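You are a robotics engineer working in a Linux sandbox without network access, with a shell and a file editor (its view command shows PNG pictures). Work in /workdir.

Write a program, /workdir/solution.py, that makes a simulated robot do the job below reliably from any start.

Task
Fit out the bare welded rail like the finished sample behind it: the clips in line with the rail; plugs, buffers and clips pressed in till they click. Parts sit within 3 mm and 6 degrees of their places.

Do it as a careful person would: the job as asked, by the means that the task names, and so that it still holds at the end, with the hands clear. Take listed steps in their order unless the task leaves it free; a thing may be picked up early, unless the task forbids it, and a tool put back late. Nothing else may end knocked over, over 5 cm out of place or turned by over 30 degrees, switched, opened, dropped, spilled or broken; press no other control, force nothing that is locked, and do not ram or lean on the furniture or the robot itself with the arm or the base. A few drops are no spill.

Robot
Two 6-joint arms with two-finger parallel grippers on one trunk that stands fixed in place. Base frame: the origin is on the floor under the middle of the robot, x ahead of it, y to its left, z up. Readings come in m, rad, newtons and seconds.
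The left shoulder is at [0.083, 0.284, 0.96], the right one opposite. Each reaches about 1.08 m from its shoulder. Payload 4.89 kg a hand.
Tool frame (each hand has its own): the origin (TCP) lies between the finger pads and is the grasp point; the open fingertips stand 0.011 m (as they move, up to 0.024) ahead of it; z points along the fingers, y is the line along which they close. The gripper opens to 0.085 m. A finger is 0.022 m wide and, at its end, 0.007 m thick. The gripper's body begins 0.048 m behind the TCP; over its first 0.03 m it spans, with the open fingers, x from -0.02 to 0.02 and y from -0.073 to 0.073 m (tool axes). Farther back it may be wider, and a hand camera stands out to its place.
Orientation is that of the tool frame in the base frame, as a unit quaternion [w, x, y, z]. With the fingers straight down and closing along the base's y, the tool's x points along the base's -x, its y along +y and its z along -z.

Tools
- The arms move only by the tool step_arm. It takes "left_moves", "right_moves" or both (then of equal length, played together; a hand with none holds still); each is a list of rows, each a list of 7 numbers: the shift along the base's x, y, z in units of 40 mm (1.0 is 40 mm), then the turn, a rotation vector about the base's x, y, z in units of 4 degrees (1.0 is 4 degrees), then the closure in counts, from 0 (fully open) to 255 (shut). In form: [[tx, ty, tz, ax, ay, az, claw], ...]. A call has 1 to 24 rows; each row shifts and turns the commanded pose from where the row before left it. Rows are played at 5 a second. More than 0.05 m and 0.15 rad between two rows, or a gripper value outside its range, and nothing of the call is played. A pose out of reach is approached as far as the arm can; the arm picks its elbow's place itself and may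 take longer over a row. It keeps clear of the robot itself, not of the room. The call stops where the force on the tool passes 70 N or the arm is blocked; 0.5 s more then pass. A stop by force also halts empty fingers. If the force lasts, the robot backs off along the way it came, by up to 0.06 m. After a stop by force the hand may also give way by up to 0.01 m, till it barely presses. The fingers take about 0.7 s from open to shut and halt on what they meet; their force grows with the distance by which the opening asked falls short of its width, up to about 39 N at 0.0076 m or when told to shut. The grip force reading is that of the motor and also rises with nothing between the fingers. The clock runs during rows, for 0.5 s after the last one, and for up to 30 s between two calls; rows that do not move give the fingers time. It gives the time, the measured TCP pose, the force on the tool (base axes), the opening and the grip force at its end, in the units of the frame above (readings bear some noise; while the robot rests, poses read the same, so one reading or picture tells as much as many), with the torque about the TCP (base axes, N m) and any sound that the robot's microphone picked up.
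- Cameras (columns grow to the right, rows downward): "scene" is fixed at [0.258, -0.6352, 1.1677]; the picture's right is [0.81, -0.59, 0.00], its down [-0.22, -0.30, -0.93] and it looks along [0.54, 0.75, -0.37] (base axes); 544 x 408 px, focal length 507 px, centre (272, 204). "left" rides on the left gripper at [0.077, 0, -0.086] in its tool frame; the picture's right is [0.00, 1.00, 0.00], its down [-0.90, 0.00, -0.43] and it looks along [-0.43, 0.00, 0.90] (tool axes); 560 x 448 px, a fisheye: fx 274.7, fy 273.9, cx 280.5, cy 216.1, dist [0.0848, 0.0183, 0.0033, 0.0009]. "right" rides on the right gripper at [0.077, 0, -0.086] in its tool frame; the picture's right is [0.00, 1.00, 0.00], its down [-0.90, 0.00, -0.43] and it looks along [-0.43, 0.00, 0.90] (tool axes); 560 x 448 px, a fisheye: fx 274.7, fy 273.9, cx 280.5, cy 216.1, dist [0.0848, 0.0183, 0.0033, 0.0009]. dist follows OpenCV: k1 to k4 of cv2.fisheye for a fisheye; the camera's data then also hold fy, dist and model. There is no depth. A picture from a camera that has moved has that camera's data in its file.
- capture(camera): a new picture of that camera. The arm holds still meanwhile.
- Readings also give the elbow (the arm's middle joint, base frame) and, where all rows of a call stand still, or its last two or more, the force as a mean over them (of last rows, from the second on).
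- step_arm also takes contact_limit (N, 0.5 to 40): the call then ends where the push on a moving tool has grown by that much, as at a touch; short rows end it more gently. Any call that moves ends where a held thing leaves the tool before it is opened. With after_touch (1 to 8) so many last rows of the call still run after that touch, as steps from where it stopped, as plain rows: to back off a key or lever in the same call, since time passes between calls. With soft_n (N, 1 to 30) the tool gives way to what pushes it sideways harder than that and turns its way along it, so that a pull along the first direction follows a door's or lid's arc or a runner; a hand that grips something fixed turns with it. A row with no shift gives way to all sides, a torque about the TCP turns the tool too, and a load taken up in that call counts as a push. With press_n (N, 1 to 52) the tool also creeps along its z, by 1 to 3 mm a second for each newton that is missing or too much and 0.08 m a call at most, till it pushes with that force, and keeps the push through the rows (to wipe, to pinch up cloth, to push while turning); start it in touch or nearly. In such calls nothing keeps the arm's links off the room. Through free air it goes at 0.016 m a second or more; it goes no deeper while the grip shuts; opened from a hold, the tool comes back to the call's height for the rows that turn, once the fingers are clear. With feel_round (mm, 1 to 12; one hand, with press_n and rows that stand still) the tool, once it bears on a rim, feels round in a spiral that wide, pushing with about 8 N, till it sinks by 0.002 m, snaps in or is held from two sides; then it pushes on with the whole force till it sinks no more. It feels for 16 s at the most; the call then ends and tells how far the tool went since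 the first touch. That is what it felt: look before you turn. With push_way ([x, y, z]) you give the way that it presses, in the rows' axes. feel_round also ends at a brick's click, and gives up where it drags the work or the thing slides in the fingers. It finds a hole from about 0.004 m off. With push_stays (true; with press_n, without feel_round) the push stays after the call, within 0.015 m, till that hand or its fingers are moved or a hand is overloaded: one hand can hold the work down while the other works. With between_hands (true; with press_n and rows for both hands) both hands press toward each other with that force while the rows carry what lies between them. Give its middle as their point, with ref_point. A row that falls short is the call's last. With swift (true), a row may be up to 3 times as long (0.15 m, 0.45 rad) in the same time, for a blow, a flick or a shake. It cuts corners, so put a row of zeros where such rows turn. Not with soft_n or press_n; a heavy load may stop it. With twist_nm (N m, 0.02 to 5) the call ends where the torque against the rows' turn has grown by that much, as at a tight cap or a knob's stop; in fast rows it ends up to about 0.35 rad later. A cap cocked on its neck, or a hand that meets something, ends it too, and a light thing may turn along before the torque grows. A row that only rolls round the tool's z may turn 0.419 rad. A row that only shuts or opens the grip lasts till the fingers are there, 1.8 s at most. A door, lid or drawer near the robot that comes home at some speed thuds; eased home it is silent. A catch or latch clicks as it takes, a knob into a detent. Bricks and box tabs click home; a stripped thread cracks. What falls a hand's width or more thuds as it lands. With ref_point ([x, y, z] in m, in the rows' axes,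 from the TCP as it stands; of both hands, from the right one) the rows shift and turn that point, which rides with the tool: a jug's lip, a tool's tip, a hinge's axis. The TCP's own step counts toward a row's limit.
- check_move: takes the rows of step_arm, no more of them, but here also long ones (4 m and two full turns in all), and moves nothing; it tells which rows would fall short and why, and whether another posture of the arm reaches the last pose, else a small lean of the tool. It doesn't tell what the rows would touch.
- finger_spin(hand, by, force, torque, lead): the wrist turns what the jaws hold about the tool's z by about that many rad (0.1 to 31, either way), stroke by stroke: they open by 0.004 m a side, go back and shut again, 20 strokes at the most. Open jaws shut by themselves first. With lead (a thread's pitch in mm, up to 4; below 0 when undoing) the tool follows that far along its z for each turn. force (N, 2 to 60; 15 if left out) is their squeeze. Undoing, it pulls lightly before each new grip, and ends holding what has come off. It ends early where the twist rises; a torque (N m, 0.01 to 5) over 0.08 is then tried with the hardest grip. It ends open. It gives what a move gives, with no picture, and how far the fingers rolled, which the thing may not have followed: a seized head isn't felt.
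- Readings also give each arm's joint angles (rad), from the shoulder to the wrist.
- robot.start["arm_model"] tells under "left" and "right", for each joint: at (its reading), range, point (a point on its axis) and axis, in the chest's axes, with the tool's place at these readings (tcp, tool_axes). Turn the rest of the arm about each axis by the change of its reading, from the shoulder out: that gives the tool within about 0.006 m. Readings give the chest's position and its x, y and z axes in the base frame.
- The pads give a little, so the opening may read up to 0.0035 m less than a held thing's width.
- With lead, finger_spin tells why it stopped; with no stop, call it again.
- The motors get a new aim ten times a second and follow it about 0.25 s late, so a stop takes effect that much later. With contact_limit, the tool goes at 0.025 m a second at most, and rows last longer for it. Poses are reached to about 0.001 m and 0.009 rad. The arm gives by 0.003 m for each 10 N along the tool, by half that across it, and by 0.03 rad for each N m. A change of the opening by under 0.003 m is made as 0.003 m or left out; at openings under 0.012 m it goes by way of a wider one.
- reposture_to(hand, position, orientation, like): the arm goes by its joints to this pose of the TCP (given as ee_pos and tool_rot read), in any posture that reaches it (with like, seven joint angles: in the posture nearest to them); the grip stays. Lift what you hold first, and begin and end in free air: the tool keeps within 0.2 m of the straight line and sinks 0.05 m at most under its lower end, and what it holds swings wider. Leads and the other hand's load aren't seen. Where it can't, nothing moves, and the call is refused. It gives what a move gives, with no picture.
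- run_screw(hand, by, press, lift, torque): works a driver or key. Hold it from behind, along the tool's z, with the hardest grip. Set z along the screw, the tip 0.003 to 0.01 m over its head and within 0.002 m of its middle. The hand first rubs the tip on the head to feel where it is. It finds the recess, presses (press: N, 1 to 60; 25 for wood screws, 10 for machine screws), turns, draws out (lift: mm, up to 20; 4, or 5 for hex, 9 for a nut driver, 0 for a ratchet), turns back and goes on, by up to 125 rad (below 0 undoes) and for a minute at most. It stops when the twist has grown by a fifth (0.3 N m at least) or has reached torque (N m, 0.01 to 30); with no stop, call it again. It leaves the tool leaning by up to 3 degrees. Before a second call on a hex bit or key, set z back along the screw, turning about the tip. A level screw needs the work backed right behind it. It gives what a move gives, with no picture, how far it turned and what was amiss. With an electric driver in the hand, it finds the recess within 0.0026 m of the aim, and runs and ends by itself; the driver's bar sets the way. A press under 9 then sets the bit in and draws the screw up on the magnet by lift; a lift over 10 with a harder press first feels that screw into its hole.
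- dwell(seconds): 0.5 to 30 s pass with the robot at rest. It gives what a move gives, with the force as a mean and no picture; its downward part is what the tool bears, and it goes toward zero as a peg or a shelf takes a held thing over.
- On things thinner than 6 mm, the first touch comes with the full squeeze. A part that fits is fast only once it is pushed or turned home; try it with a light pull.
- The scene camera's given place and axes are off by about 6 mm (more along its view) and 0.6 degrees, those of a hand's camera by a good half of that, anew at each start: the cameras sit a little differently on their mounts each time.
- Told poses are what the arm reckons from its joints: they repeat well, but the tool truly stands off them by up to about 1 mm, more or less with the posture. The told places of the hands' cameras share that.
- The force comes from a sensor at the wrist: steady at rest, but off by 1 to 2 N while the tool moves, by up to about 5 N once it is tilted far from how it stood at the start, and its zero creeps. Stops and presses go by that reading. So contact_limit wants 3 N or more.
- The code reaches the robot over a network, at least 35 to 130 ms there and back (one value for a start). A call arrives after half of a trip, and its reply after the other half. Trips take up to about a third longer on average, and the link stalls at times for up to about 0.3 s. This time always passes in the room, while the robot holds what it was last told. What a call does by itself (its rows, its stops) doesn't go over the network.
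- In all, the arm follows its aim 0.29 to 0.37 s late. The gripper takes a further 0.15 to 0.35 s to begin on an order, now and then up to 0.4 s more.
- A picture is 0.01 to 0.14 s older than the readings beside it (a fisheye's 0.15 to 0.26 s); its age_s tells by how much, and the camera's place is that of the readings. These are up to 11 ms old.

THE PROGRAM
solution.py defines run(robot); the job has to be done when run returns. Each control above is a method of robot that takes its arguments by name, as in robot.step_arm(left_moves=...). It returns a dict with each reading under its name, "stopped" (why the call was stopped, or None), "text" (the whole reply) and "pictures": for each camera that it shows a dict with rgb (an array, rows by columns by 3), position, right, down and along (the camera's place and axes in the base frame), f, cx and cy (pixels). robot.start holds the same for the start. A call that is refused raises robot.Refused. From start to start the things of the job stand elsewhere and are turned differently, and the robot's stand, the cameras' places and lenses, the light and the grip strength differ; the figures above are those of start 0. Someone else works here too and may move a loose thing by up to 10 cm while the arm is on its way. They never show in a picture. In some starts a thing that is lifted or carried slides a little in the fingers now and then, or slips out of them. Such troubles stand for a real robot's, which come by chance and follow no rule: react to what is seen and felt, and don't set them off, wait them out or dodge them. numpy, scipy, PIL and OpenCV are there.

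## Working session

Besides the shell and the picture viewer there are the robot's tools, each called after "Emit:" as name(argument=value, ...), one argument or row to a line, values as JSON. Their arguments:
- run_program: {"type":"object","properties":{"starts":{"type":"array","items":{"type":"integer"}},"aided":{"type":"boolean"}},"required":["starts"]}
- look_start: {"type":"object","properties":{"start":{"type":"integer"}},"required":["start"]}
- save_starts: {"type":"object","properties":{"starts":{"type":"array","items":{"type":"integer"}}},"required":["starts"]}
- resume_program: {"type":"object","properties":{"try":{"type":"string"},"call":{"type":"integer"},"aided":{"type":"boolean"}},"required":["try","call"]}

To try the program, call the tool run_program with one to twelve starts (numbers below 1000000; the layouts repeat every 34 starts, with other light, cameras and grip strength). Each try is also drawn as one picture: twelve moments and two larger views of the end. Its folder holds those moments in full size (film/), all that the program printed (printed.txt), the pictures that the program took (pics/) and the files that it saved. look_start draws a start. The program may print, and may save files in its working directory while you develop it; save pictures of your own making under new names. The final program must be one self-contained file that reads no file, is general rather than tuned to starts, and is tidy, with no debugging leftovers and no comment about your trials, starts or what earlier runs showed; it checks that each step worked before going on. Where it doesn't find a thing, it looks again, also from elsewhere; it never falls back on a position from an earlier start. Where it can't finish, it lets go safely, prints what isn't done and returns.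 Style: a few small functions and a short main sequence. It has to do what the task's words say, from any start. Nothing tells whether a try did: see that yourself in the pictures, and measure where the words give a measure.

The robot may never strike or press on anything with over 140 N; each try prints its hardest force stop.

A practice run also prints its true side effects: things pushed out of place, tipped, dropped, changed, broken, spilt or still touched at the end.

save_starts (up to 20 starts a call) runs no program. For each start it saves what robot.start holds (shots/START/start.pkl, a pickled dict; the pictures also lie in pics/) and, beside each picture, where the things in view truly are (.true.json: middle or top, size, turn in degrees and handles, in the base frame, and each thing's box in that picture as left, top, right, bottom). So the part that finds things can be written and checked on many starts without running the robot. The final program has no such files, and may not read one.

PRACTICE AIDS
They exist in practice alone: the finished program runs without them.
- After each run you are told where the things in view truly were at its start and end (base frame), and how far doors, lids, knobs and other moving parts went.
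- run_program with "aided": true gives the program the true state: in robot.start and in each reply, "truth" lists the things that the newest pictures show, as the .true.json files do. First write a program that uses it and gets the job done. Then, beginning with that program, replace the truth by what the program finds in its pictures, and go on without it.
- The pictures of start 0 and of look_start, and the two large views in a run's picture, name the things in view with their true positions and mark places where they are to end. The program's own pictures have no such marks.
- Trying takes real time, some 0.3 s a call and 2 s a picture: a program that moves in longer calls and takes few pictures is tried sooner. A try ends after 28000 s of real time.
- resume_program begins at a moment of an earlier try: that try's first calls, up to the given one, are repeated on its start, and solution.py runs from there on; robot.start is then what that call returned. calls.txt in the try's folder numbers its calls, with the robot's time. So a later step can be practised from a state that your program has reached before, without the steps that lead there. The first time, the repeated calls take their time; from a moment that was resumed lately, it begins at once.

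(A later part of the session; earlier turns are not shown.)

Emit:
run_program(
  starts=[0,5,8,12,19,23],
  aided=true,
)

```text
start 0: the program ran to its end; ended at 590 s after 255 calls; force stops 0; side effects: none; picture: runs/012_start0/film.png
truly, at the start (base frame, m): welded rail middle [0.93, 0.092, 0.79], turned 101.0 degrees; collar bush middle [0.882, -0.151, 0.763], turned -55.0 degrees; collar bush middle [0.723, 0.162, 0.763], turned -54.0 degrees; tube plug middle [0.721, -0.323, 0.751], turned -160.0 degrees; rubber buffer middle [0.772, 0.039, 0.751], turned -125.0 degrees; cable clip middle [0.786, 0.285, 0.763], turned -66.0 degrees; tube plug middle [0.757, -0.192, 0.751], turned 114.0 degrees; rubber buffer middle [0.753, 0.116, 0.751], turned 93.0 degrees; cable clip middle [0.806, 0.239, 0.763], turned -66.0 degrees; clip block middle [0.776, 0.308, 0.749], turned -66.0 degrees; bush block middle [0.75, -0.05, 0.761], turned -90.0 degrees
truly, at the end (base frame, m): welded rail middle [0.928, 0.09, 0.79], turned 101.0 degrees; collar bush middle [0.941, 0.024, 0.767], turned -59.0 degrees; collar bush middle [0.907, 0.197, 0.767], turned 6.0 degrees; tube plug middle [0.961, -0.077, 0.813], turned -169.0 degrees; rubber buffer middle [0.932, 0.068, 0.784], turned -89.0 degrees; cable clip middle [0.924, 0.111, 0.785], turned -78.0 degrees; tube plug middle [0.895, 0.256, 0.838], turned -169.0 degrees; rubber buffer middle [0.915, 0.154, 0.784], turned -150.0 degrees; cable clip middle [0.949, -0.018, 0.785], turned -79.0 degrees
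-1.1  0. ] true yaw -125.0 tilt 90
[122 280s] move left cost 1.3 pick az 54 lean -12 -> None [700.  60.] az -60 lean -12 short 0.0
[128 316s] gripped w 20.9 off [-0.3  0.3 -0.6] f [-0.6  0.2 -0.4]
[138 341s] hover buffer [704.6  64.2 751. ] tilt 90 x -150 err [ 1.6 -0.8  0. ] true yaw 30.0 tilt 90
[138 341s] move right cost 1.0 pick az -240 lean -37 -> [-22.  -0.  -0.] [934.   68.6] az 56 lean 53 short 5.0
[144 352s] gripped w 20.9 off [ 0.1 -0.4  0.2] f [-1.6  2.4  0.3]
[148 360s] sighted [1, 2, 4, 5] [929.1  88.6 779.5] 100.9 err [ 1.1 -1.4 -0.5] true yaw 101.0 tilt 0
[154 368s] peck [0. 0.] depth 5.4 off [-0.9  0.2] f [ 1.1  0.9 -0.9] tq [21. 10. 24.]
[165 391s] touch left az -19 lean 24 height 2.4
[168 394s] pressed [-3.4  1.6 15. ] click True
[172 410s] hover buffer [753.2 115.2 751. ] tilt 90 x -178 err [ 0.2 -0.8  0. ] true yaw 93.0 tilt 90
[172 410s] move left cost 2.2 pick az -88 lean -12 -> None [700.  90.] az 90 lean -12 short 0.0
[178 448s] gripped w 20.9 off [-1.   0.  -0.8] f [ 0.5  0.6 -0.1]
[188 474s] hover buffer [695.2  88.7 751. ] tilt 90 x 0 err [ 0.2 -0.3  0. ] true yaw -180.0 tilt 90
[188 474s] move left cost 1.9 pick az -90 lean -37 -> [66.  0.  0.] [916.7 153.5] az -4 lean 53 short 5.0
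[192 484s] gripped w 20.9 off [-0.  -0.2  0.1] f [0.9 0.1 0.6]
[196 494s] sighted [1, 4, 5] [927.1  88.8 779.4] 101.2 err [-0.9 -1.2 -0.6] true yaw 101.0 tilt 0
[202 501s] peck [0. 0.] depth 5.7 off [ 0.5 -0.1] f [0.4 0.2 0.9] tq [ 3. 13. -3.]
[210 514s] touch left az -4 lean 24 height 2.4
[213 517s] pressed [-1.4  1.5 16.9] click True
[217 524s] hover bush [721.3 161.5 763. ] tilt 0 x -4 err [-1.7 -0.5  0. ] true yaw -54.0 tilt 0
[217 524s] move left cost 0.3 pick az -4 lean 24 -> [110.   0.   0.] [905.7 196.7] az 56 lean 24 short 0.0
[221 534s] gripped w 24.4 off [-0.1  0.1 -0.1] f [ 0.6 -0.4  0. ]
[224 538s] sighted [5] [927.   87.6 780. ] 101.2 err [-1.  -2.4 -0. ] true yaw 101.0 tilt 0
[230 548s] peck [0. 0.] depth 35.5 off [-0.1  0. ] f [ 0.5  0.2 -0.2] tq [-4. 10. -2.]
[236 559s] hover bush [ 880.5 -151.5  763. ] tilt 0 x 0 err [-1.5 -0.5  0. ] true yaw -55.0 tilt 0
[236 559s] move left cost 0.7 pick az -45 lean 45 -> [-66.  -0.  -0.] [939.8  22.9] az -49 lean 45 short 0.0
[242 568s] gripped w 24.4 off [-0.5  0.5 -0.5] f [-0.5  0.   0. ]
[245 572s] sighted [1] [927.   89.2 780. ] 101.2 err [-1.  -0.8 -0. ] true yaw 101.0 tilt 0
[251 581s] peck [0. 0.] depth 35.8 off [-0.1 -0.1] f [-0.6 -0.2 -0.7] tq [ 1. -3.  3.]
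not done: []
END t=590 cpu=184

start 5: the program ran to its end; ended at 645 s after 288 calls; force stops 0; side effects: none; picture: runs/012_start5/film.png
truly, at the start (base frame, m): welded rail middle [0.887, 0.055, 0.79], turned -90.0 degrees; collar bush middle [0.657, 0.079, 0.763], turned 123.0 degrees; collar bush middle [0.754, 0.008, 0.763], turned -89.0 degrees; tube plug middle [0.639, -0.242, 0.751], turned 14.0 degrees; rubber buffer middle [0.807, 0.036, 0.751], turned -128.0 degrees; cable clip middle [0.713, 0.249, 0.763], turned -108.0 degrees; tube plug middle [0.774, -0.146, 0.751], turned -69.0 degrees; rubber buffer middle [0.625, -0.079, 0.751], turned 46.0 degrees; cable clip middle [0.722, 0.126, 0.749], turned -59.0 degrees; clip block middle [0.72, 0.273, 0.749], turned -108.0 degrees; bush block middle [0.7, -0.05, 0.761], turned -90.0 degrees
truly, at the end (base frame, m): welded rail middle [0.888, 0.054, 0.79], turned -90.0 degrees; collar bush middle [0.888, 0.12, 0.767], turned 77.0 degrees; collar bush middle [0.887, -0.056, 0.767], turned -104.0 degrees; tube plug middle [0.886, -0.116, 0.838], turned 0.0 degrees; rubber buffer middle [0.888, 0.076, 0.784], turned 176.0 degrees; cable clip middle [0.887, 0.032, 0.785], turned -90.0 degrees; tube plug middle [0.889, 0.224, 0.813], turned 0.0 degrees; rubber buffer middle [0.887, -0.012, 0.784], turned -132.0 degrees; cable clip middle [0.888, 0.164, 0.785], turned 91.0 degrees; clip block middle [0.72, 0.273, 0.749], turned -108.0 degrees
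.8] f [-0.5  0.1  0.5]
[160 360s] hover buffer [790.6 121.  751. ] tilt 90 x -180 err [ 0.6 -1.   0. ] true yaw 0.0 tilt 90
[160 360s] move left cost 1.0 pick az -270 lean -37 -> [-22.  -0.  -0.] [886.8  76.6] az -15 lean 53 short 5.0
[163 372s] gripped w 20.4 off [ 0.  -0.1  0.2] f [-1.  -2.1 -0.4]
[167 381s] sighted [1, 2, 4, 5] [886.9  55.1 779.1] -90.4 err [-0.1  1.1 -0.9] true yaw -90.0 tilt 0
[173 389s] peck [0. 0.] depth 6.1 off [-0.5  0.3] f [0.3 0.1 0.1] tq [-2. -2. -7.]
[181 402s] touch left az -15 lean 24 height 2.6
[185 406s] pressed [-1.4  1.4 22.9] click True
[190 446s] hover buffer [625.4 -78.  751. ] tilt 90 x 136 err [0.4 1.  0. ] true yaw 46.0 tilt 90
[190 446s] move left cost 1.4 pick az -134 lean -0 -> None [790. 120.] az -30 lean -0 short 0.0
[196 484s] gripped w 20.8 off [-0.2  1.1  0.4] f [-0.4 -0.5  0.7]
[205 501s] hover buffer [788.5 126.6 751. ] tilt 90 x -120 err [-1.5  1.6  0. ] true yaw 60.0 tilt 90
[205 501s] move left cost 1.1 pick az -30 lean 37 -> [66.  0.  0.] [886.5 -10.9] az -165 lean -53 short 5.0
[211 511s] gripped w 20.4 off [ 0.3 -0.1  0.1] f [ 0.2 -0.8  0.1]
[215 519s] sighted [1] [888.3  55.5 780. ] -90.4 err [1.3 1.5 0. ] true yaw -90.0 tilt 0
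[221 528s] peck [0. 0.] depth -1.9 off [0.6 0.5] f [-0.1  2.1  2.1] tq [-17.   4. -25.]
[227 535s] peck [-1.4  0. ] depth -1.9 off [-0.4  0.4] f [1.  2.  0.7] tq [-22.  10. -27.]
[233 542s] peck [1.4 0. ] depth 5.5 off [ 0.  -0.2] f [0.6 0.9 1. ] tq [-13.  12. -13.]
[244 566s] touch right az 15 lean 24 height 1.8
[246 568s] pressed [-1.1 -0.9  9.1] click True
[251 583s] hover bush [655.2  79.4 763. ] tilt 0 x 0 err [-1.8  0.4  0. ] true yaw 123.0 tilt 0
[251 583s] move left cost 0.1 pick az -15 lean 12 -> [-66.  -0.  -0.] [888.8 121.5] az -60 lean 12 short 0.0
[257 594s] gripped w 24.4 off [-0.2  0.4 -0.3] f [ 0.  -0.7  0.3]
[260 598s] sighted [1] [886.8  56.2 780. ] -90.4 err [-1.2  2.2 -0. ] true yaw -90.0 tilt 0
[266 608s] peck [0. 0.] depth 35.4 off [ 0.  -0.3] f [-0.5 -0.9 -0.2] tq [14. -9.  2.]
[271 615s] hover bush [752.4  10.  763. ] tilt 0 x -0 err [-1.6  2.   0. ] true yaw -89.0 tilt 0
[271 615s] move left cost 0.4 pick az -30 lean 37 -> [110.   0.   0.] [886.1 -53.8] az -45 lean 37 short 0.0
[274 622s] gripped w 24.8 off [-0.2  0.1  0.1] f [ 0.  -0.6  0.5]
[277 625s] sighted [5] [886.7  55.8 780. ] -90.4 err [-1.3  1.8  0. ] true yaw -90.0 tilt 0
[283 635s] peck [0. 0.] depth 35.6 off [0.4 0.3] f [-0.9 -0.9 -0.1] tq [ 14. -14.  10.]
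not done: []
END t=645 cpu=240

start 8: the program ran to its end; ended at 397 s after 224 calls; force stops 0; side effects: none; picture: runs/012_start8/film.png
truly, at the start (base frame, m): welded rail middle [0.89, 0.087, 0.79], turned -86.0 degrees; collar bush middle [0.626, 0.01, 0.763], turned -151.0 degrees; collar bush middle [0.74, -0.177, 0.763], turned 133.0 degrees; tube plug middle [0.785, 0.122, 0.751], turned 1.0 degrees; rubber buffer middle [0.784, 0.393, 0.751], turned -42.0 degrees; cable clip middle [0.691, 0.275, 0.763], turned -106.0 degrees; tube plug middle [0.879, -0.213, 0.751], turned -118.0 degrees; rubber buffer middle [0.61, 0.304, 0.751], turned -36.0 degrees; cable clip middle [0.79, 0.07, 0.749], turned -70.0 degrees; clip block middle [0.698, 0.299, 0.749], turned -106.0 degrees; bush block middle [0.7, 0.0, 0.761], turned -90.0 degrees
truly, at the end (base frame, m): welded rail middle [0.89, 0.087, 0.79], turned -86.0 degrees; collar bush middle [0.885, 0.152, 0.767], turned 170.0 degrees; collar bush middle [0.898, -0.024, 0.767], turned 141.0 degrees; tube plug middle [0.877, 0.256, 0.813], turned 4.0 degrees; rubber buffer middle [0.894, 0.021, 0.784], turned -175.0 degrees; cable clip middle [0.891, 0.065, 0.785], turned -86.0 degrees; tube plug middle [0.902, -0.083, 0.838], turned -86.0 degrees; rubber buffer middle [0.888, 0.109, 0.784], turned 140.0 degrees; cable clip middle [0.881, 0.196, 0.785], turned 94.0 degrees; clip block middle [0.698, 0.299, 0.749], turned -106.0 degrees
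.0 tilt 90
[95 179s] move left cost 2.0 pick az -160 lean -37 -> [-110.   -0.   -0.] [881.7 196.3] az 4 lean 53 short 3.6
[101 192s] gripped w 22.0 off [-0.2 -0.6 -0.6] f [1.1 0.3 1. ]
[105 201s] sighted [0, 1, 2, 4] [890.8  86.5 780.2] -85.8 err [ 0.8 -0.5  0.2] true yaw -86.0 tilt 0
[111 209s] peck [0. 0.] depth 5.5 off [ 0.4 -0.4] f [1.7 0.  0.4] tq [ 6. 18. 11.]
[119 221s] touch left az 4 lean 12 height 0.7
[123 226s] pressed [-2.8  1.2 22.4] click True
[128 234s] hover buffer [609.9 304.1 751. ] tilt 90 x 54 err [-0.1  0.1  0. ] true yaw -36.0 tilt 90
[128 234s] move left cost 1.1 pick az -36 lean -37 -> [-22.  -0.  -0.] [889.2 108.4] az -41 lean 53 short 5.0
[134 244s] gripped w 20.9 off [-0.1 -0.3  0.5] f [ 1.2 -1.2  1.1]
[137 250s] sighted [1, 2, 4, 5] [889.8  86.2 780.3] -85.7 err [-0.2 -0.8  0.3] true yaw -86.0 tilt 0
[140 255s] peck [0. 0.] depth 5.4 off [0.1 0.1] f [ 1.7 -1.4 -0.6] tq [10.  7.  8.]
[148 268s] touch left az -11 lean 12 height 2.1
[151 271s] pressed [-2.5  1.3 18.1] click True
[155 278s] hover buffer [783.8 392.7 751. ] tilt 90 x 48 err [-0.2 -0.3  0. ] true yaw -42.0 tilt 90
[155 278s] move left cost 2.5 pick az -42 lean -37 -> [66.  0.  0.] [894.7  20.4] az 4 lean 53 short 5.0
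[161 288s] gripped w 20.9 off [-0.1 -0.2  0. ] f [ 1.7 -0.9  0.8]
[164 295s] sighted [1, 4, 5] [889.8  86.3 779.9] -85.5 err [-0.2 -0.7 -0.1] true yaw -86.0 tilt 0
[170 303s] peck [0. 0.] depth 5.1 off [-0.2  0.1] f [ 2.1 -0.5 -0.3] tq [ 1. 20.  7.]
[178 315s] touch left az -11 lean 24 height 2.6
[182 320s] pressed [-3.4  1.8 23.4] click True
[186 328s] hover bush [625.4   9.5 763. ] tilt 0 x -4 err [-0.6 -0.5  0. ] true yaw -151.0 tilt 0
[186 328s] move left cost 0.1 pick az -19 lean 12 -> [-66.  -0.  -0.] [884.7 152.1] az -56 lean 12 short 0.0
[192 340s] gripped w 24.5 off [ 0.1  0.8 -0.4] f [ 0.8 -0.4  0.2]
[195 345s] sighted [1] [889.8  86.6 780. ] -85.5 err [ 0.8 -0.4 -0. ] true yaw -86.0 tilt 0
[199 352s] peck [0. 0.] depth 35.2 off [-0.1  0.6] f [ 0.3 -0.8 -0.1] tq [14.  4.  4.]
[204 362s] hover bush [ 740.2 -176.8  763. ] tilt 0 x -2 err [0.2 0.2 0. ] true yaw 133.0 tilt 0
[204 362s] move left cost 0.4 pick az -47 lean 24 -> [110.   0.   0.] [898.4 -23.1] az -41 lean 24 short 0.0
[210 372s] gripped w 24.8 off [-0.  -1.   0.3] f [ 1. -1.  0.]
[213 377s] sighted [5] [889.   85.9 780. ] -85.5 err [-1.  -1.1 -0. ] true yaw -86.0 tilt 0
[219 387s] peck [0. 0.] depth 35.2 off [ 0.6 -0.1] f [ 0.9 -0.5 -1. ] tq [ 3. 10.  0.]
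not done: []
END t=397 cpu=62

start 12: the program ran to its end; ended at 559 s after 262 calls; force stops 0; side effects: none; picture: runs/012_start12/film.png
truly, at the start (base frame, m): welded rail middle [0.896, 0.035, 0.79], turned -77.0 degrees; collar bush middle [0.753, -0.216, 0.763], turned -16.0 degrees; collar bush middle [0.76, 0.04, 0.763], turned -93.0 degrees; tube plug middle [0.687, -0.305, 0.751], turned -92.0 degrees; rubber buffer middle [0.649, 0.245, 0.751], turned -65.0 degrees; cable clip middle [0.7, 0.225, 0.763], turned -90.0 degrees; tube plug middle [0.758, -0.148, 0.751], turned 88.0 degrees; rubber buffer middle [0.763, 0.337, 0.751], turned 98.0 degrees; cable clip middle [0.701, 0.047, 0.749], turned -37.0 degrees; clip block middle [0.7, 0.25, 0.749], turned -90.0 degrees; bush block middle [0.7, -0.05, 0.761], turned -90.0 degrees
truly, at the end (base frame, m): welded rail middle [0.894, 0.034, 0.79], turned -78.0 degrees; collar bush middle [0.917, -0.073, 0.767], turned -19.0 degrees; collar bush middle [0.881, 0.099, 0.767], turned -124.0 degrees; tube plug middle [0.93, -0.132, 0.838], turned -78.0 degrees; rubber buffer middle [0.908, -0.03, 0.784], turned 160.0 degrees; cable clip middle [0.899, 0.013, 0.785], turned -78.0 degrees; tube plug middle [0.859, 0.201, 0.813], turned 102.0 degrees; rubber buffer middle [0.89, 0.056, 0.784], turned 146.0 degrees; cable clip middle [0.871, 0.142, 0.785], turned 103.0 degrees; clip block middle [0.7, 0.25, 0.749], turned -90.0 degrees
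.0 tilt 0
[131 267s] peck [0. 0.] depth 6.7 off [-0.2  0.1] f [0.  1.4 0.9] tq [-14.   7. -14.]
[141 288s] touch left az 12 lean 12 height 0.4
[145 293s] pressed [-4.4  0.4 23.3] click True
[150 302s] hover buffer [762.9 336.1 751. ] tilt 90 x -172 err [-0.1 -0.9  0. ] true yaw 98.0 tilt 90
[150 302s] move left cost 1.0 pick az -262 lean -37 -> [-22.  -0.  -0.] [888.6  56.2] az -33 lean 53 short 5.0
[156 314s] gripped w 20.8 off [0.3 0.1 0.1] f [-1.3 -2.  -0.1]
[160 324s] sighted [1, 2, 4, 5] [894.6  34.2 779.4] -77.9 err [-0.4 -0.8 -0.6] true yaw -78.0 tilt 0
[166 332s] peck [0. 0.] depth 4.7 off [-0.6  0. ] f [ 0.3 -2.7  0.6] tq [28. -1. 32.]
[173 343s] touch left az -18 lean 24 height 2.3
[176 346s] pressed [-3.8  1.6 15.8] click True
[180 383s] hover buffer [650.2 245.8 751. ] tilt 90 x 24 err [1.2 0.8 0. ] true yaw -65.0 tilt 90
[180 383s] move left cost 4.4 pick az -156 lean -53 -> None [790. -30.] az -150 lean -8 short 0.0
[183 418s] gripped w 25.6 off [-0.   0.   0.2] f [ 1.2 -2.   0.4]
[193 440s] hover buffer [787.3 -32.8 751. ] tilt 90 x 30 err [-0.7  1.2  0. ] true yaw 30.0 tilt 90
[193 440s] move right cost 2.0 pick az -60 lean -37 -> [66.  0.  0.] [908.4 -30.3] az 12 lean 53 short 5.0
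[196 449s] gripped w 20.8 off [-0.2  0.   0.3] f [-1.1 -0.3  2.1]
[200 457s] sighted [1, 4, 5] [893.   34.4 778.8] -77.7 err [-2.  -0.6 -1.2] true yaw -78.0 tilt 0
[206 465s] peck [0. 0.] depth 6.1 off [-0.3  0.2] f [-0.3  1.4  1. ] tq [-14.   4. -15.]
[214 477s] touch right az 12 lean 24 height 1.9
[219 482s] pressed [-3.4 -0.7 28. ] click True
[225 498s] hover bush [758.8  40.3 763. ] tilt 0 x -1 err [-1.2  0.3  0. ] true yaw -93.0 tilt 0
[225 498s] move left cost 0.1 pick az -16 lean 12 -> [-66.  -0.  -0.] [879.   98.9] az -48 lean 12 short 0.0
[228 506s] gripped w 24.4 off [-0.2  0.2  0.1] f [-0.3 -0.4  0.8]
[231 509s] sighted [1] [894.1  34.8 780. ] -77.7 err [0.1 0.8 0. ] true yaw -78.0 tilt 0
[237 519s] peck [0. 0.] depth 35.7 off [-0.1  0.4] f [-1.1 -1.  -0.5] tq [ 13. -17.   9.]
[242 526s] hover bush [ 751.6 -216.   763. ] tilt 0 x 1 err [-1.4 -0.   0. ] true yaw -16.0 tilt 0
[242 526s] move left cost 0.6 pick az -29 lean 37 -> [110.   0.   0.] [917.5 -72.6] az -33 lean 37 short 0.0
[248 536s] gripped w 24.4 off [-0.3 -0.7  0.2] f [ 0.  -1.5 -0.3]
[251 539s] sighted [5] [892.8  34.5 780. ] -77.7 err [-1.2  0.5 -0. ] true yaw -78.0 tilt 0
[257 548s] peck [0. 0.] depth 35.3 off [-0.4  0.4] f [-0.1 -2.1  0.5] tq [23.  0. 20.]
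not done: []
END t=559 cpu=146

start 19: the program ran to its end; ended at 581 s after 245 calls; force stops 0; side effects: none; picture: runs/012_start19/film.png
truly, at the start (base frame, m): welded rail middle [0.931, 0.096, 0.79], turned -95.0 degrees; collar bush middle [0.684, 0.031, 0.763], turned 114.0 degrees; collar bush middle [0.676, -0.098, 0.763], turned 72.0 degrees; tube plug middle [0.772, -0.237, 0.751], turned 98.0 degrees; rubber buffer middle [0.844, 0.035, 0.751], turned -27.0 degrees; cable clip middle [0.764, 0.219, 0.763], turned -74.0 degrees; tube plug middle [0.855, -0.165, 0.751], turned -159.0 degrees; rubber buffer middle [0.781, 0.052, 0.751], turned -4.0 degrees; cable clip middle [0.778, 0.171, 0.763], turned -74.0 degrees; bush block middle [0.75, -0.05, 0.761], turned -90.0 degrees; clip block middle [0.757, 0.243, 0.749], turned -74.0 degrees
truly, at the end (base frame, m): welded rail middle [0.93, 0.096, 0.79], turned -95.0 degrees; collar bush middle [0.936, 0.162, 0.767], turned 68.0 degrees; collar bush middle [0.92, -0.014, 0.767], turned 78.0 degrees; tube plug middle [0.915, -0.073, 0.838], turned 85.0 degrees; rubber buffer middle [0.924, 0.03, 0.784], turned 142.0 degrees; cable clip middle [0.928, 0.074, 0.785], turned -95.0 degrees; tube plug middle [0.945, 0.265, 0.813], turned 175.0 degrees; rubber buffer middle [0.932, 0.118, 0.784], turned 95.0 degrees; cable clip middle [0.939, 0.205, 0.785], turned -95.0 degrees
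t 90 x 86 err [-0.5 -0.3  0. ] true yaw -4.0 tilt 90
[118 291s] move left cost 1.1 pick az -4 lean -0 -> None [730.  90.] az 60 lean -0 short 0.0
[124 329s] gripped w 20.8 off [ 0.1  0.3 -0.3] f [-0.3  0.2  0.4]
[132 343s] hover buffer [727.6  94.7 751. ] tilt 90 x 150 err [ 0.6 -0.3  0. ] true yaw 151.0 tilt 90
[132 343s] move left cost 0.9 pick az 60 lean -37 -> [-22.  -0.  -0.] [931.6 118. ] az -50 lean 53 short 5.0
[138 354s] gripped w 20.8 off [0.5 0.5 0.8] f [ 1.9  1.1 -0.4]
[141 360s] sighted [1, 2, 4, 5] [929.7  95.9 779.2] -95.3 err [ 0.7 -0.1 -0.8] true yaw -95.0 tilt 0
[147 367s] peck [0. 0.] depth 5.6 off [-0.3 -0.2] f [-2.2  1.7  2. ] tq [ 8. 23. -3.]
[155 380s] touch left az -35 lean 24 height 2.7
[158 384s] pressed [-1.2  0.8 16.3] click True
[162 414s] hover buffer [842.8  35.6 751. ] tilt 90 x 63 err [-1.2  0.6  0. ] true yaw -27.0 tilt 90
[162 414s] move left cost 2.2 pick az -27 lean 12 -> None [790.  90.] az 60 lean 12 short 0.0
[168 451s] gripped w 20.8 off [ 0.6 -0.9 -0.7] f [-0.5 -0.1  1.7]
[176 465s] hover buffer [786.7  96.1 751. ] tilt 90 x 150 err [ 0.7 -0.9  0. ] true yaw 150.0 tilt 90
[176 465s] move left cost 1.9 pick az 60 lean -37 -> [66.  0.  0.] [923.6  30.2] az -5 lean 53 short 5.0
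[182 475s] gripped w 20.4 off [-0.2  0.5  0.4] f [2.1 0.7 0.5]
[186 484s] sighted [1, 4, 5] [929.8  95.8 779.7] -95.3 err [-0.2 -0.2 -0.3] true yaw -95.0 tilt 0
[192 491s] peck [0. 0.] depth 5.2 off [-0.4 -0.1] f [-0.5 -1.2  1.3] tq [ 7. 21. 19.]
[200 503s] touch left az -5 lean 37 height 2.2
[203 506s] pressed [-1.8  1.6 15.6] click True
[207 514s] hover bush [683.3  30.8 763. ] tilt 0 x -5 err [-0.7 -0.2  0. ] true yaw 114.0 tilt 0
[207 514s] move left cost 0.3 pick az -20 lean 24 -> [-66.  -0.  -0.] [935.9 161.5] az -65 lean 24 short 0.0
[213 526s] gripped w 24.4 off [1.  0.2 0.1] f [-0.3 -0.8  1.7]
[216 530s] sighted [1, 5] [929.4  96.5 779.4] -95.2 err [-0.6  0.5 -0.6] true yaw -95.0 tilt 0
[220 538s] peck [0. 0.] depth 35.4 off [0.3 0.2] f [ 0.3 -0.2  0. ] tq [3. 8. 1.]
[225 546s] hover bush [675.5 -96.3 763. ] tilt 0 x 4 err [-0.5  1.7  0. ] true yaw 72.0 tilt 0
[225 546s] move left cost 0.4 pick az -56 lean 37 -> [110.   0.   0.] [919.5 -13. ] az -50 lean 37 short 0.0
[231 557s] gripped w 24.8 off [-0.4 -0.2 -0.3] f [0.  0.  1.1]
[234 562s] sighted [5] [929.4  96.8 780. ] -95.2 err [-0.6  0.8 -0. ] true yaw -95.0 tilt 0
[240 571s] peck [0. 0.] depth 35.4 off [ 0.3 -0.1] f [ 0.3 -0.7  0.5] tq [12. 18.  3.]
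not done: []
END t=581 cpu=242

start 23: the program ran to its end; ended at 405 s after 232 calls; force stops 0; side effects: none; picture: runs/012_start23/film.png
truly, at the start (base frame, m): welded rail middle [0.899, 0.038, 0.79], turned -79.0 degrees; collar bush middle [0.654, 0.073, 0.763], turned -105.0 degrees; collar bush middle [0.76, -0.111, 0.763], turned 91.0 degrees; tube plug middle [0.625, -0.024, 0.751], turned -2.0 degrees; rubber buffer middle [0.727, 0.066, 0.751], turned 54.0 degrees; cable clip middle [0.737, 0.263, 0.763], turned -66.0 degrees; tube plug middle [0.725, -0.211, 0.751], turned -132.0 degrees; rubber buffer middle [0.665, 0.155, 0.751], turned 14.0 degrees; cable clip middle [0.777, 0.098, 0.749], turned -77.0 degrees; clip block middle [0.727, 0.286, 0.749], turned -66.0 degrees; bush block middle [0.7, -0.05, 0.761], turned -90.0 degrees
truly, at the end (base frame, m): welded rail middle [0.899, 0.039, 0.79], turned -79.0 degrees; collar bush middle [0.886, 0.104, 0.767], turned -139.0 degrees; collar bush middle [0.921, -0.07, 0.767], turned 91.0 degrees; tube plug middle [0.865, 0.205, 0.813], turned 101.0 degrees; rubber buffer middle [0.894, 0.06, 0.784], turned 176.0 degrees; cable clip middle [0.903, 0.017, 0.785], turned -79.0 degrees; tube plug middle [0.932, -0.128, 0.838], turned -79.0 degrees; rubber buffer middle [0.912, -0.026, 0.784], turned -169.0 degrees; cable clip middle [0.877, 0.146, 0.785], turned 103.0 degrees; clip block middle [0.727, 0.286, 0.749], turned -66.0 degrees
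7s] move left cost 2.0 pick az -167 lean -37 -> [-110.   -0.   -0.] [876.7 146.5] az 11 lean 53 short 3.6
[103 188s] gripped w 22.0 off [-0.1 -0.9 -0.7] f [-0.1  1.   0.9]
[107 196s] sighted [0, 1, 2, 4] [899.4  38.5 780. ] -78.3 err [ 0.4 -0.5  0. ] true yaw -79.0 tilt 0
[112 203s] peck [0. 0.] depth 6.8 off [-0.2 -0.2] f [-0.2  1.6  0.6] tq [-12.   0. -18.]
[120 215s] touch left az 12 lean 12 height 0.0
[127 222s] pressed [-5.4  0.7 43.4] click True
[132 231s] hover buffer [726.9  65.6 751. ] tilt 90 x 144 err [-0.1 -0.4  0. ] true yaw 54.0 tilt 90
[132 231s] move left cost 0.9 pick az 54 lean -37 -> [-22.  -0.  -0.] [894.9  60.1] az -3 lean 53 short 5.0
[138 244s] gripped w 20.8 off [-0.3 -0.7 -0.2] f [-1.3 -0.1 -0.3]
[142 252s] sighted [1, 2, 4, 5] [898.5  37.9 779.9] -78.7 err [-0.5 -1.1 -0.1] true yaw -79.0 tilt 0
[148 259s] peck [0. 0.] depth 5.4 off [0.7 0.3] f [-0.6  1.7  0.5] tq [-11.  -5. -21.]
[156 271s] touch left az -4 lean 24 height 2.2
[159 274s] pressed [-3.   1.8 15.7] click True
[163 281s] hover buffer [664.4 153.8 751. ] tilt 90 x 104 err [-0.6 -1.2  0. ] true yaw 14.0 tilt 90
[163 281s] move left cost 2.1 pick az 14 lean -37 -> [66.  0.  0.] [911.4 -26.8] az 11 lean 53 short 5.0
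[169 290s] gripped w 20.8 off [-0.4  0.1  0. ] f [-0.3 -0.4  0. ]
[173 298s] sighted [1, 4, 5] [898.   38.  779.9] -78.6 err [-1.  -1.  -0.1] true yaw -79.0 tilt 0
[179 306s] peck [0. 0.] depth 4.6 off [-0.4  0.6] f [-0.1  0.2  1.4] tq [-12.  -5. -18.]
[187 326s] touch right az 26 lean 24 height 2.1
[190 329s] pressed [-2.6 -1.  16. ] click True
[196 345s] hover bush [653.8  73.1 763. ] tilt 0 x 0 err [-0.2  0.1  0. ] true yaw -105.0 tilt 0
[196 345s] move left cost 0.1 pick az -15 lean 12 -> [-66.  -0.  -0.] [885.  102.7] az -49 lean 12 short 0.0
[202 356s] gripped w 24.8 off [0.4 0.2 0.7] f [-0.1  0.7  1.4]
[205 359s] sighted [1] [898.   38.5 780. ] -78.6 err [-1.  -0.5 -0. ] true yaw -79.0 tilt 0
[211 369s] peck [0. 0.] depth 35.6 off [0.3 0.4] f [-0.6  0.   0. ] tq [  1. -10.   2.]
[216 376s] hover bush [ 758.7 -111.3  763. ] tilt 0 x -4 err [-1.3 -0.3  0. ] true yaw 91.0 tilt 0
[216 376s] move left cost 0.6 pick az -34 lean 37 -> [110.   0.   0.] [919.6 -69.4] az -34 lean 37 short 0.0
[219 382s] gripped w 24.8 off [-0.1  0.2  0.1] f [-1.2  0.7  0.4]
[222 386s] sighted [5] [898.1  38.1 780. ] -78.6 err [-0.9 -0.9  0. ] true yaw -79.0 tilt 0
[227 394s] peck [0. 0.] depth 35.7 off [0.1 0. ] f [-1.1  1.   0.3] tq [ -5. -11.  -1.]
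not done: []
END t=405 cpu=60
```

View /workdir/runs/012_start12/film.png

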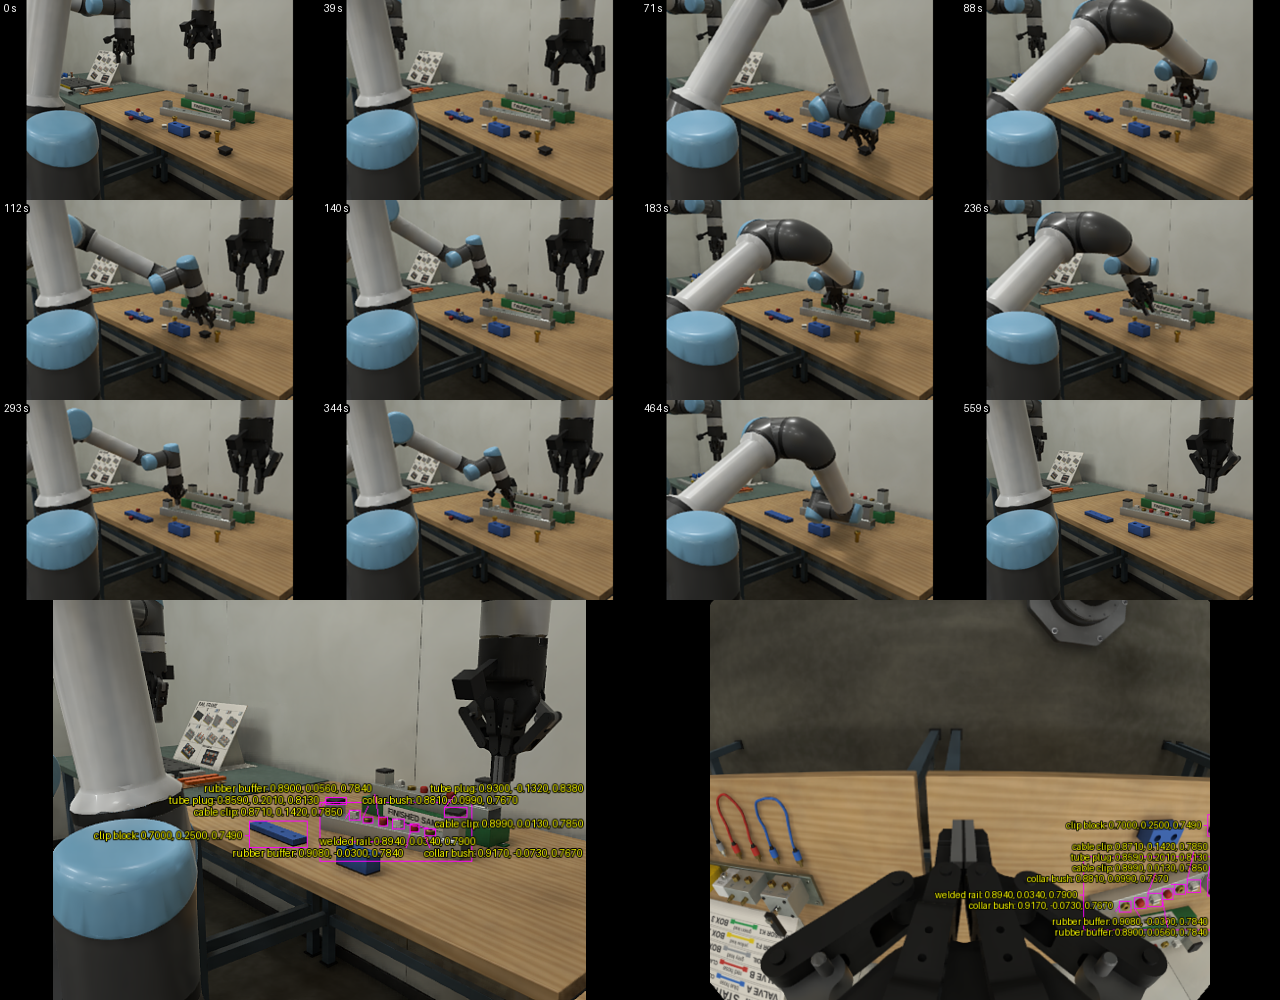

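```bash
cd /workdir; head -48 runs/012_start12/printed.txt | cut -c1-150; grep -h -E "Trouble|STOP|Trace" runs/012_*/printed.txt; grep -c peck runs/012_*/printed.txt; grep -h pressed runs/012_*/printed.txt | awk '{print $4,$5,$6,$7,$8,$9}' | tr '\n' ';'; ls runs/012_start12
```

```text
[16 46s] surveyed stand rail bush block clip block bush bush buffer buffer plug plug clip clip | plugNone plugNone clip0 clip3 buffer2 buffer4 bush1 b
[20 60s] hover plug [ 685.4 -304.8  751.2] tilt 0 x -2 err [-1.6  0.2  0.2] true yaw -92.0 tilt 0
[20 60s] move right cost 0.2 pick az -2 lean 24 -> [170.   0.  60.] [ 933.5 -130.8] az 13 lean 24 short 0.0
[26 72s] gripped w 40.0 off [ 0.2  0.3 -0.3] f [0.4 0.2 0.9]
[29 76s] sighted [0, 1, 2, 3, 4, 5] [893.6  35.3 779.9] -77.3 err [-2.4  0.3 -0.1] true yaw -77.0 tilt 0
[32 81s] peck [0. 0.] depth 11.3 off [-0.2 -0.2] f [0.5 0.2 0.5] tq [-7.  8. -1.]
[39 89s] pressed [-3.  -1.6 38.1] click True
[48 107s] hover plug [ 758.4 -148.9  751.2] tilt 0 x -2 err [ 0.4 -0.9  0.2] true yaw 88.0 tilt 0
[48 107s] move left cost 0.2 pick az -2 lean 24 -> [-170.    0.   30.] [856.2 201.2] az 13 lean 24 short 0.0
[54 119s] gripped w 40.0 off [ 0.  -0.1 -0. ] f [ 0.2 -0.6  0.7]
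[57 124s] sighted [0, 1, 2, 3, 4] [894.3  34.6 779.6] -77.8 err [-0.7 -0.4 -0.4] true yaw -78.0 tilt 0
[63 132s] peck [0. 0.] depth 7.3 off [ 0.5 -0.5] f [-0.5 -0.8  6.6] tq [18.  4. 10.]
[66 135s] pressed [-2.   0.4 19.1] click True
[74 152s] hover clip [697.9 225.  763. ] tilt 0 x 90 err [-2.1 -0.   0. ] true yaw -90.0 tilt 0
[74 152s] move right cost 0.3 pick az 0 lean 24 -> [22.  0.  0.] [899.   13.1] az 12 lean 24 short 0.0
[80 168s] gripped w 22.0 off [0.2 0.9 0.1] f [0.  0.6 0.7]
[83 174s] sighted [0, 1, 2, 3, 4, 5] [893.1  35.2 779.5] -77.7 err [-1.9  0.2 -0.5] true yaw -78.0 tilt 0
[89 181s] peck [0. 0.] depth 6.9 off [ 0.4 -0.3] f [0.3 0.6 0.8] tq [-9.  4. -3.]
[93 186s] pressed [-3.2 -1.2 20.4] click True
[99 200s] hover clip [699.4  46.8 749. ] tilt 90 x -36 err [-1.6 -0.2  0. ] true yaw -37.0 tilt 90
[99 200s] move right cost 3.1 pick az 54 lean -0 -> None [820. -60.] az -60 lean 0 short 0.0
[105 217s] gripped w 22.0 off [ 0.1  0.  -0.3] f [-0.9  0.2  0.2]
[115 238s] hover clip [818.2 -56.8 749. ] tilt 90 x -150 err [-0.8 -0.8  0. ] true yaw -150.0 tilt 90
[115 238s] move right cost 1.9 pick az -240 lean -37 -> [-110.   -0.   -0.] [869.6 142.6] az 12 lean 53 short 3.6
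[121 251s] gripped w 22.0 off [-0.  -0.8  0.4] f [-1.1  2.  -0.8]
[125 259s] sighted [0, 1, 2, 4] [893.4  34.7 779. ] -77.5 err [-1.6 -0.3 -1. ] true yaw -78.0 tilt 0
[131 267s] peck [0. 0.] depth 6.7 off [-0.2  0.1] f [0.  1.4 0.9] tq [-14.   7. -14.]
[141 288s] touch left az 12 lean 12 height 0.4
[145 293s] pressed [-4.4  0.4 23.3] click True
[150 302s] hover buffer [762.9 336.1 751. ] tilt 90 x -172 err [-0.1 -0.9  0. ] true yaw 98.0 tilt 90
[150 302s] move left cost 1.0 pick az -262 lean -37 -> [-22.  -0.  -0.] [888.6  56.2] az -33 lean 53 short 5.0
[156 314s] gripped w 20.8 off [0.3 0.1 0.1] f [-1.3 -2.  -0.1]
[160 324s] sighted [1, 2, 4, 5] [894.6  34.2 779.4] -77.9 err [-0.4 -0.8 -0.6] true yaw -78.0 tilt 0
[166 332s] peck [0. 0.] depth 4.7 off [-0.6  0. ] f [ 0.3 -2.7  0.6] tq [28. -1. 32.]
[173 343s] touch left az -18 lean 24 height 2.3
[176 346s] pressed [-3.8  1.6 15.8] click True
[180 383s] hover buffer [650.2 245.8 751. ] tilt 90 x 24 err [1.2 0.8 0. ] true yaw -65.0 tilt 90
[180 383s] move left cost 4.4 pick az -156 lean -53 -> None [790. -30.] az -150 lean -8 short 0.0
[183 418s] gripped w 25.6 off [-0.   0.   0.2] f [ 1.2 -2.   0.4]
[193 440s] hover buffer [787.3 -32.8 751. ] tilt 90 x 30 err [-0.7  1.2  0. ] true yaw 30.0 tilt 90
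[193 440s] move right cost 2.0 pick az -60 lean -37 -> [66.  0.  0.] [908.4 -30.3] az 12 lean 53 short 5.0
[196 449s] gripped w 20.8 off [-0.2  0.   0.3] f [-1.1 -0.3  2.1]
[200 457s] sighted [1, 4, 5] [893.   34.4 778.8] -77.7 err [-2.  -0.6 -1.2] true yaw -78.0 tilt 0
[206 465s] peck [0. 0.] depth 6.1 off [-0.3  0.2] f [-0.3  1.4  1. ] tq [-14.   4. -15.]
[214 477s] touch right az 12 lean 24 height 1.9
[219 482s] pressed [-3.4 -0.7 28. ] click True
[225 498s] hover bush [758.8  40.3 763. ] tilt 0 x -1 err [-1.2  0.3  0. ] true yaw -93.0 tilt 0
[225 498s] move left cost 0.1 pick az -16 lean 12 -> [-66.  -0.  -0.] [879.   98.9] az -48 lean 12 short 0.0
Trouble: missed the plug
runs/012_start0/printed.txt:8
runs/012_start12/printed.txt:8
runs/012_start19/printed.txt:8
runs/012_start23/printed.txt:8
runs/012_start5/printed.txt:10
runs/012_start8/printed.txt:8
[-2.2 -0.4 28.9] click True ;[-2.8 -0.8 21. ] click True;[-4.2 2. 20.8] click True ;[ 0.5 0.4 19.1] click True;[-3.4 1.6 15. ] click True;[-1.4 1.5 16.9] click True ;[-3. -1.6 38.1] click True ;[-2. 0.4 19.1] click True ;[-3.2 -1.2 20.4] click True ;[-4.4 0.4 23.3] click True ;[-3.8 1.6 15.8] click True ;[-3.4 -0.7 28. ] click True;[-2. -1.6 23.1] click True ;[-0.6 1.4 29.5] click True ;[-3.5 1.5 15.9] click True ;[-2. -0.5 22.8] click True ;[-1.2 0.8 16.3] click True ;[-1.8 1.6 15.6] click True ;[-2.3 1.8 39.6] click True ;[-1.9 -0.7 33.2] click True ;[-0.6 -1.5 24.5] click True ;[-5.4 0.7 43.4] click True ;[-3. 1.8 15.7] click True ;[-2.6 -1. 16. ] click True;[-1.2 -0.2 35.5] click True ;[-3.3 0.6 36.6] click True ;[-0.5 1. 21.7] click True ;[-1.4 0.9 10.8] click True ;[-1.4 1.4 22.9] click True ;[-1.1 -0.9 9.1] click True ;[-2.1 0.2 25.1] click True ;[-1.1 -1.3 33.3] click True ;[ 0.8 -1.6 27.1] click True;[-2.8 1.2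 22.4] click True ;[-2.5 1.3 18.1] click True ;[-3.4 1.8 23.4] click True ;calls.txt
film
film.png
log.pkl
pics
printed.txt
solution.py
```

```bash
cd /workdir; f=$(grep -l Trouble runs/012_*/printed.txt); echo $f; grep -B5 -A8 Trouble $f | cut -c1-170; ls runs/012_start12/film | head -30; head -30 runs/012_start12/calls.txt | cut -c1-200
```

```text
runs/012_start5/printed.txt
[15 46s] surveyed stand rail bush block clip block bush bush buffer buffer plug plug clip clip | plugNone plugNone clip0 clip3 buffer2 buffer4 bush1 bush5
[18 58s] hover plug [ 638.9 -242.3  751.2] tilt 0 x 14 err [-0.1 -0.3  0.2] true yaw 14.0 tilt 0
[18 58s] move right cost 0.0 pick az 14 lean 12 -> [170.   0.  60.] [ 887.1 -115.2] az -0 lean 12 short 0.0
[24 69s] gripped w 0.0 off [ 0.6 -0.1 -0.2] f [-0.1  0.4  0.9]
Trouble: missed the plug
[30 80s] hover plug [ 723.2 -232.6  751.2] tilt 0 x 101 err [ 0.2 -0.6  0.2] true yaw 11.0 tilt 0
[30 80s] move right cost 0.0 pick az 11 lean 12 -> [170.   0.  60.] [ 887.1 -115.2] az -0 lean 12 short 0.0
[36 92s] gripped w 40.0 off [ 1.  -0.4 -0.1] f [-0.2  0.3  0.5]
[39 96s] sighted [0, 1, 2, 3, 4, 5] [887.1  54.  779.6] -90.5 err [ 0.1 -1.  -0.4] true yaw -90.0 tilt 0
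[45 105s] peck [0. 0.] depth 11.8 off [ 0. -0.] f [0.1 0.  0.6] tq [4. 4. 2.]
[51 112s] pressed [-1.2 -0.2 35.5] click True
[60 130s] hover plug [ 773.6 -145.2  751.2] tilt 0 x 21 err [-0.4  0.8  0.2] true yaw -69.0 tilt 0
[60 130s] move left cost 0.2 pick az -69 lean 24 -> [-170.    0.   30.] [888.5 223.9] az -0 lean 24 short 0.0
00_0s.png
01_39s.png
02_71s.png
03_88s.png
04_112s.png
05_140s.png
06_183s.png
07_236s.png
08_293s.png
09_344s.png
10_464s.png
11_559s.png
1 1.5 s step_arm
2 4.5 s step_arm
3 7.0 s step_arm
4 7.0 s capture
5 9.2 s step_arm
6 9.2 s capture
7 10.9 s step_arm
8 14.7 s step_arm
9 18.4 s step_arm
10 18.4 s capture
11 20.5 s step_arm
12 20.6 s capture
13 38.9 s step_arm
14 44.4 s step_arm
15 45.5 s step_arm
16 45.5 s capture
17 55.9 s step_arm
18 57.0 s step_arm
19 60.4 s step_arm
20 60.5 s capture
21 65.7 s step_arm
22 67.5 s step_arm
23 68.6 s step_arm
24 69.6 s step_arm
25 70.7 s step_arm
26 72.1 s step_arm
27 73.2 s step_arm
28 76.5 s step_arm
29 76.6 s capture
30 78.5 s step_arm
```

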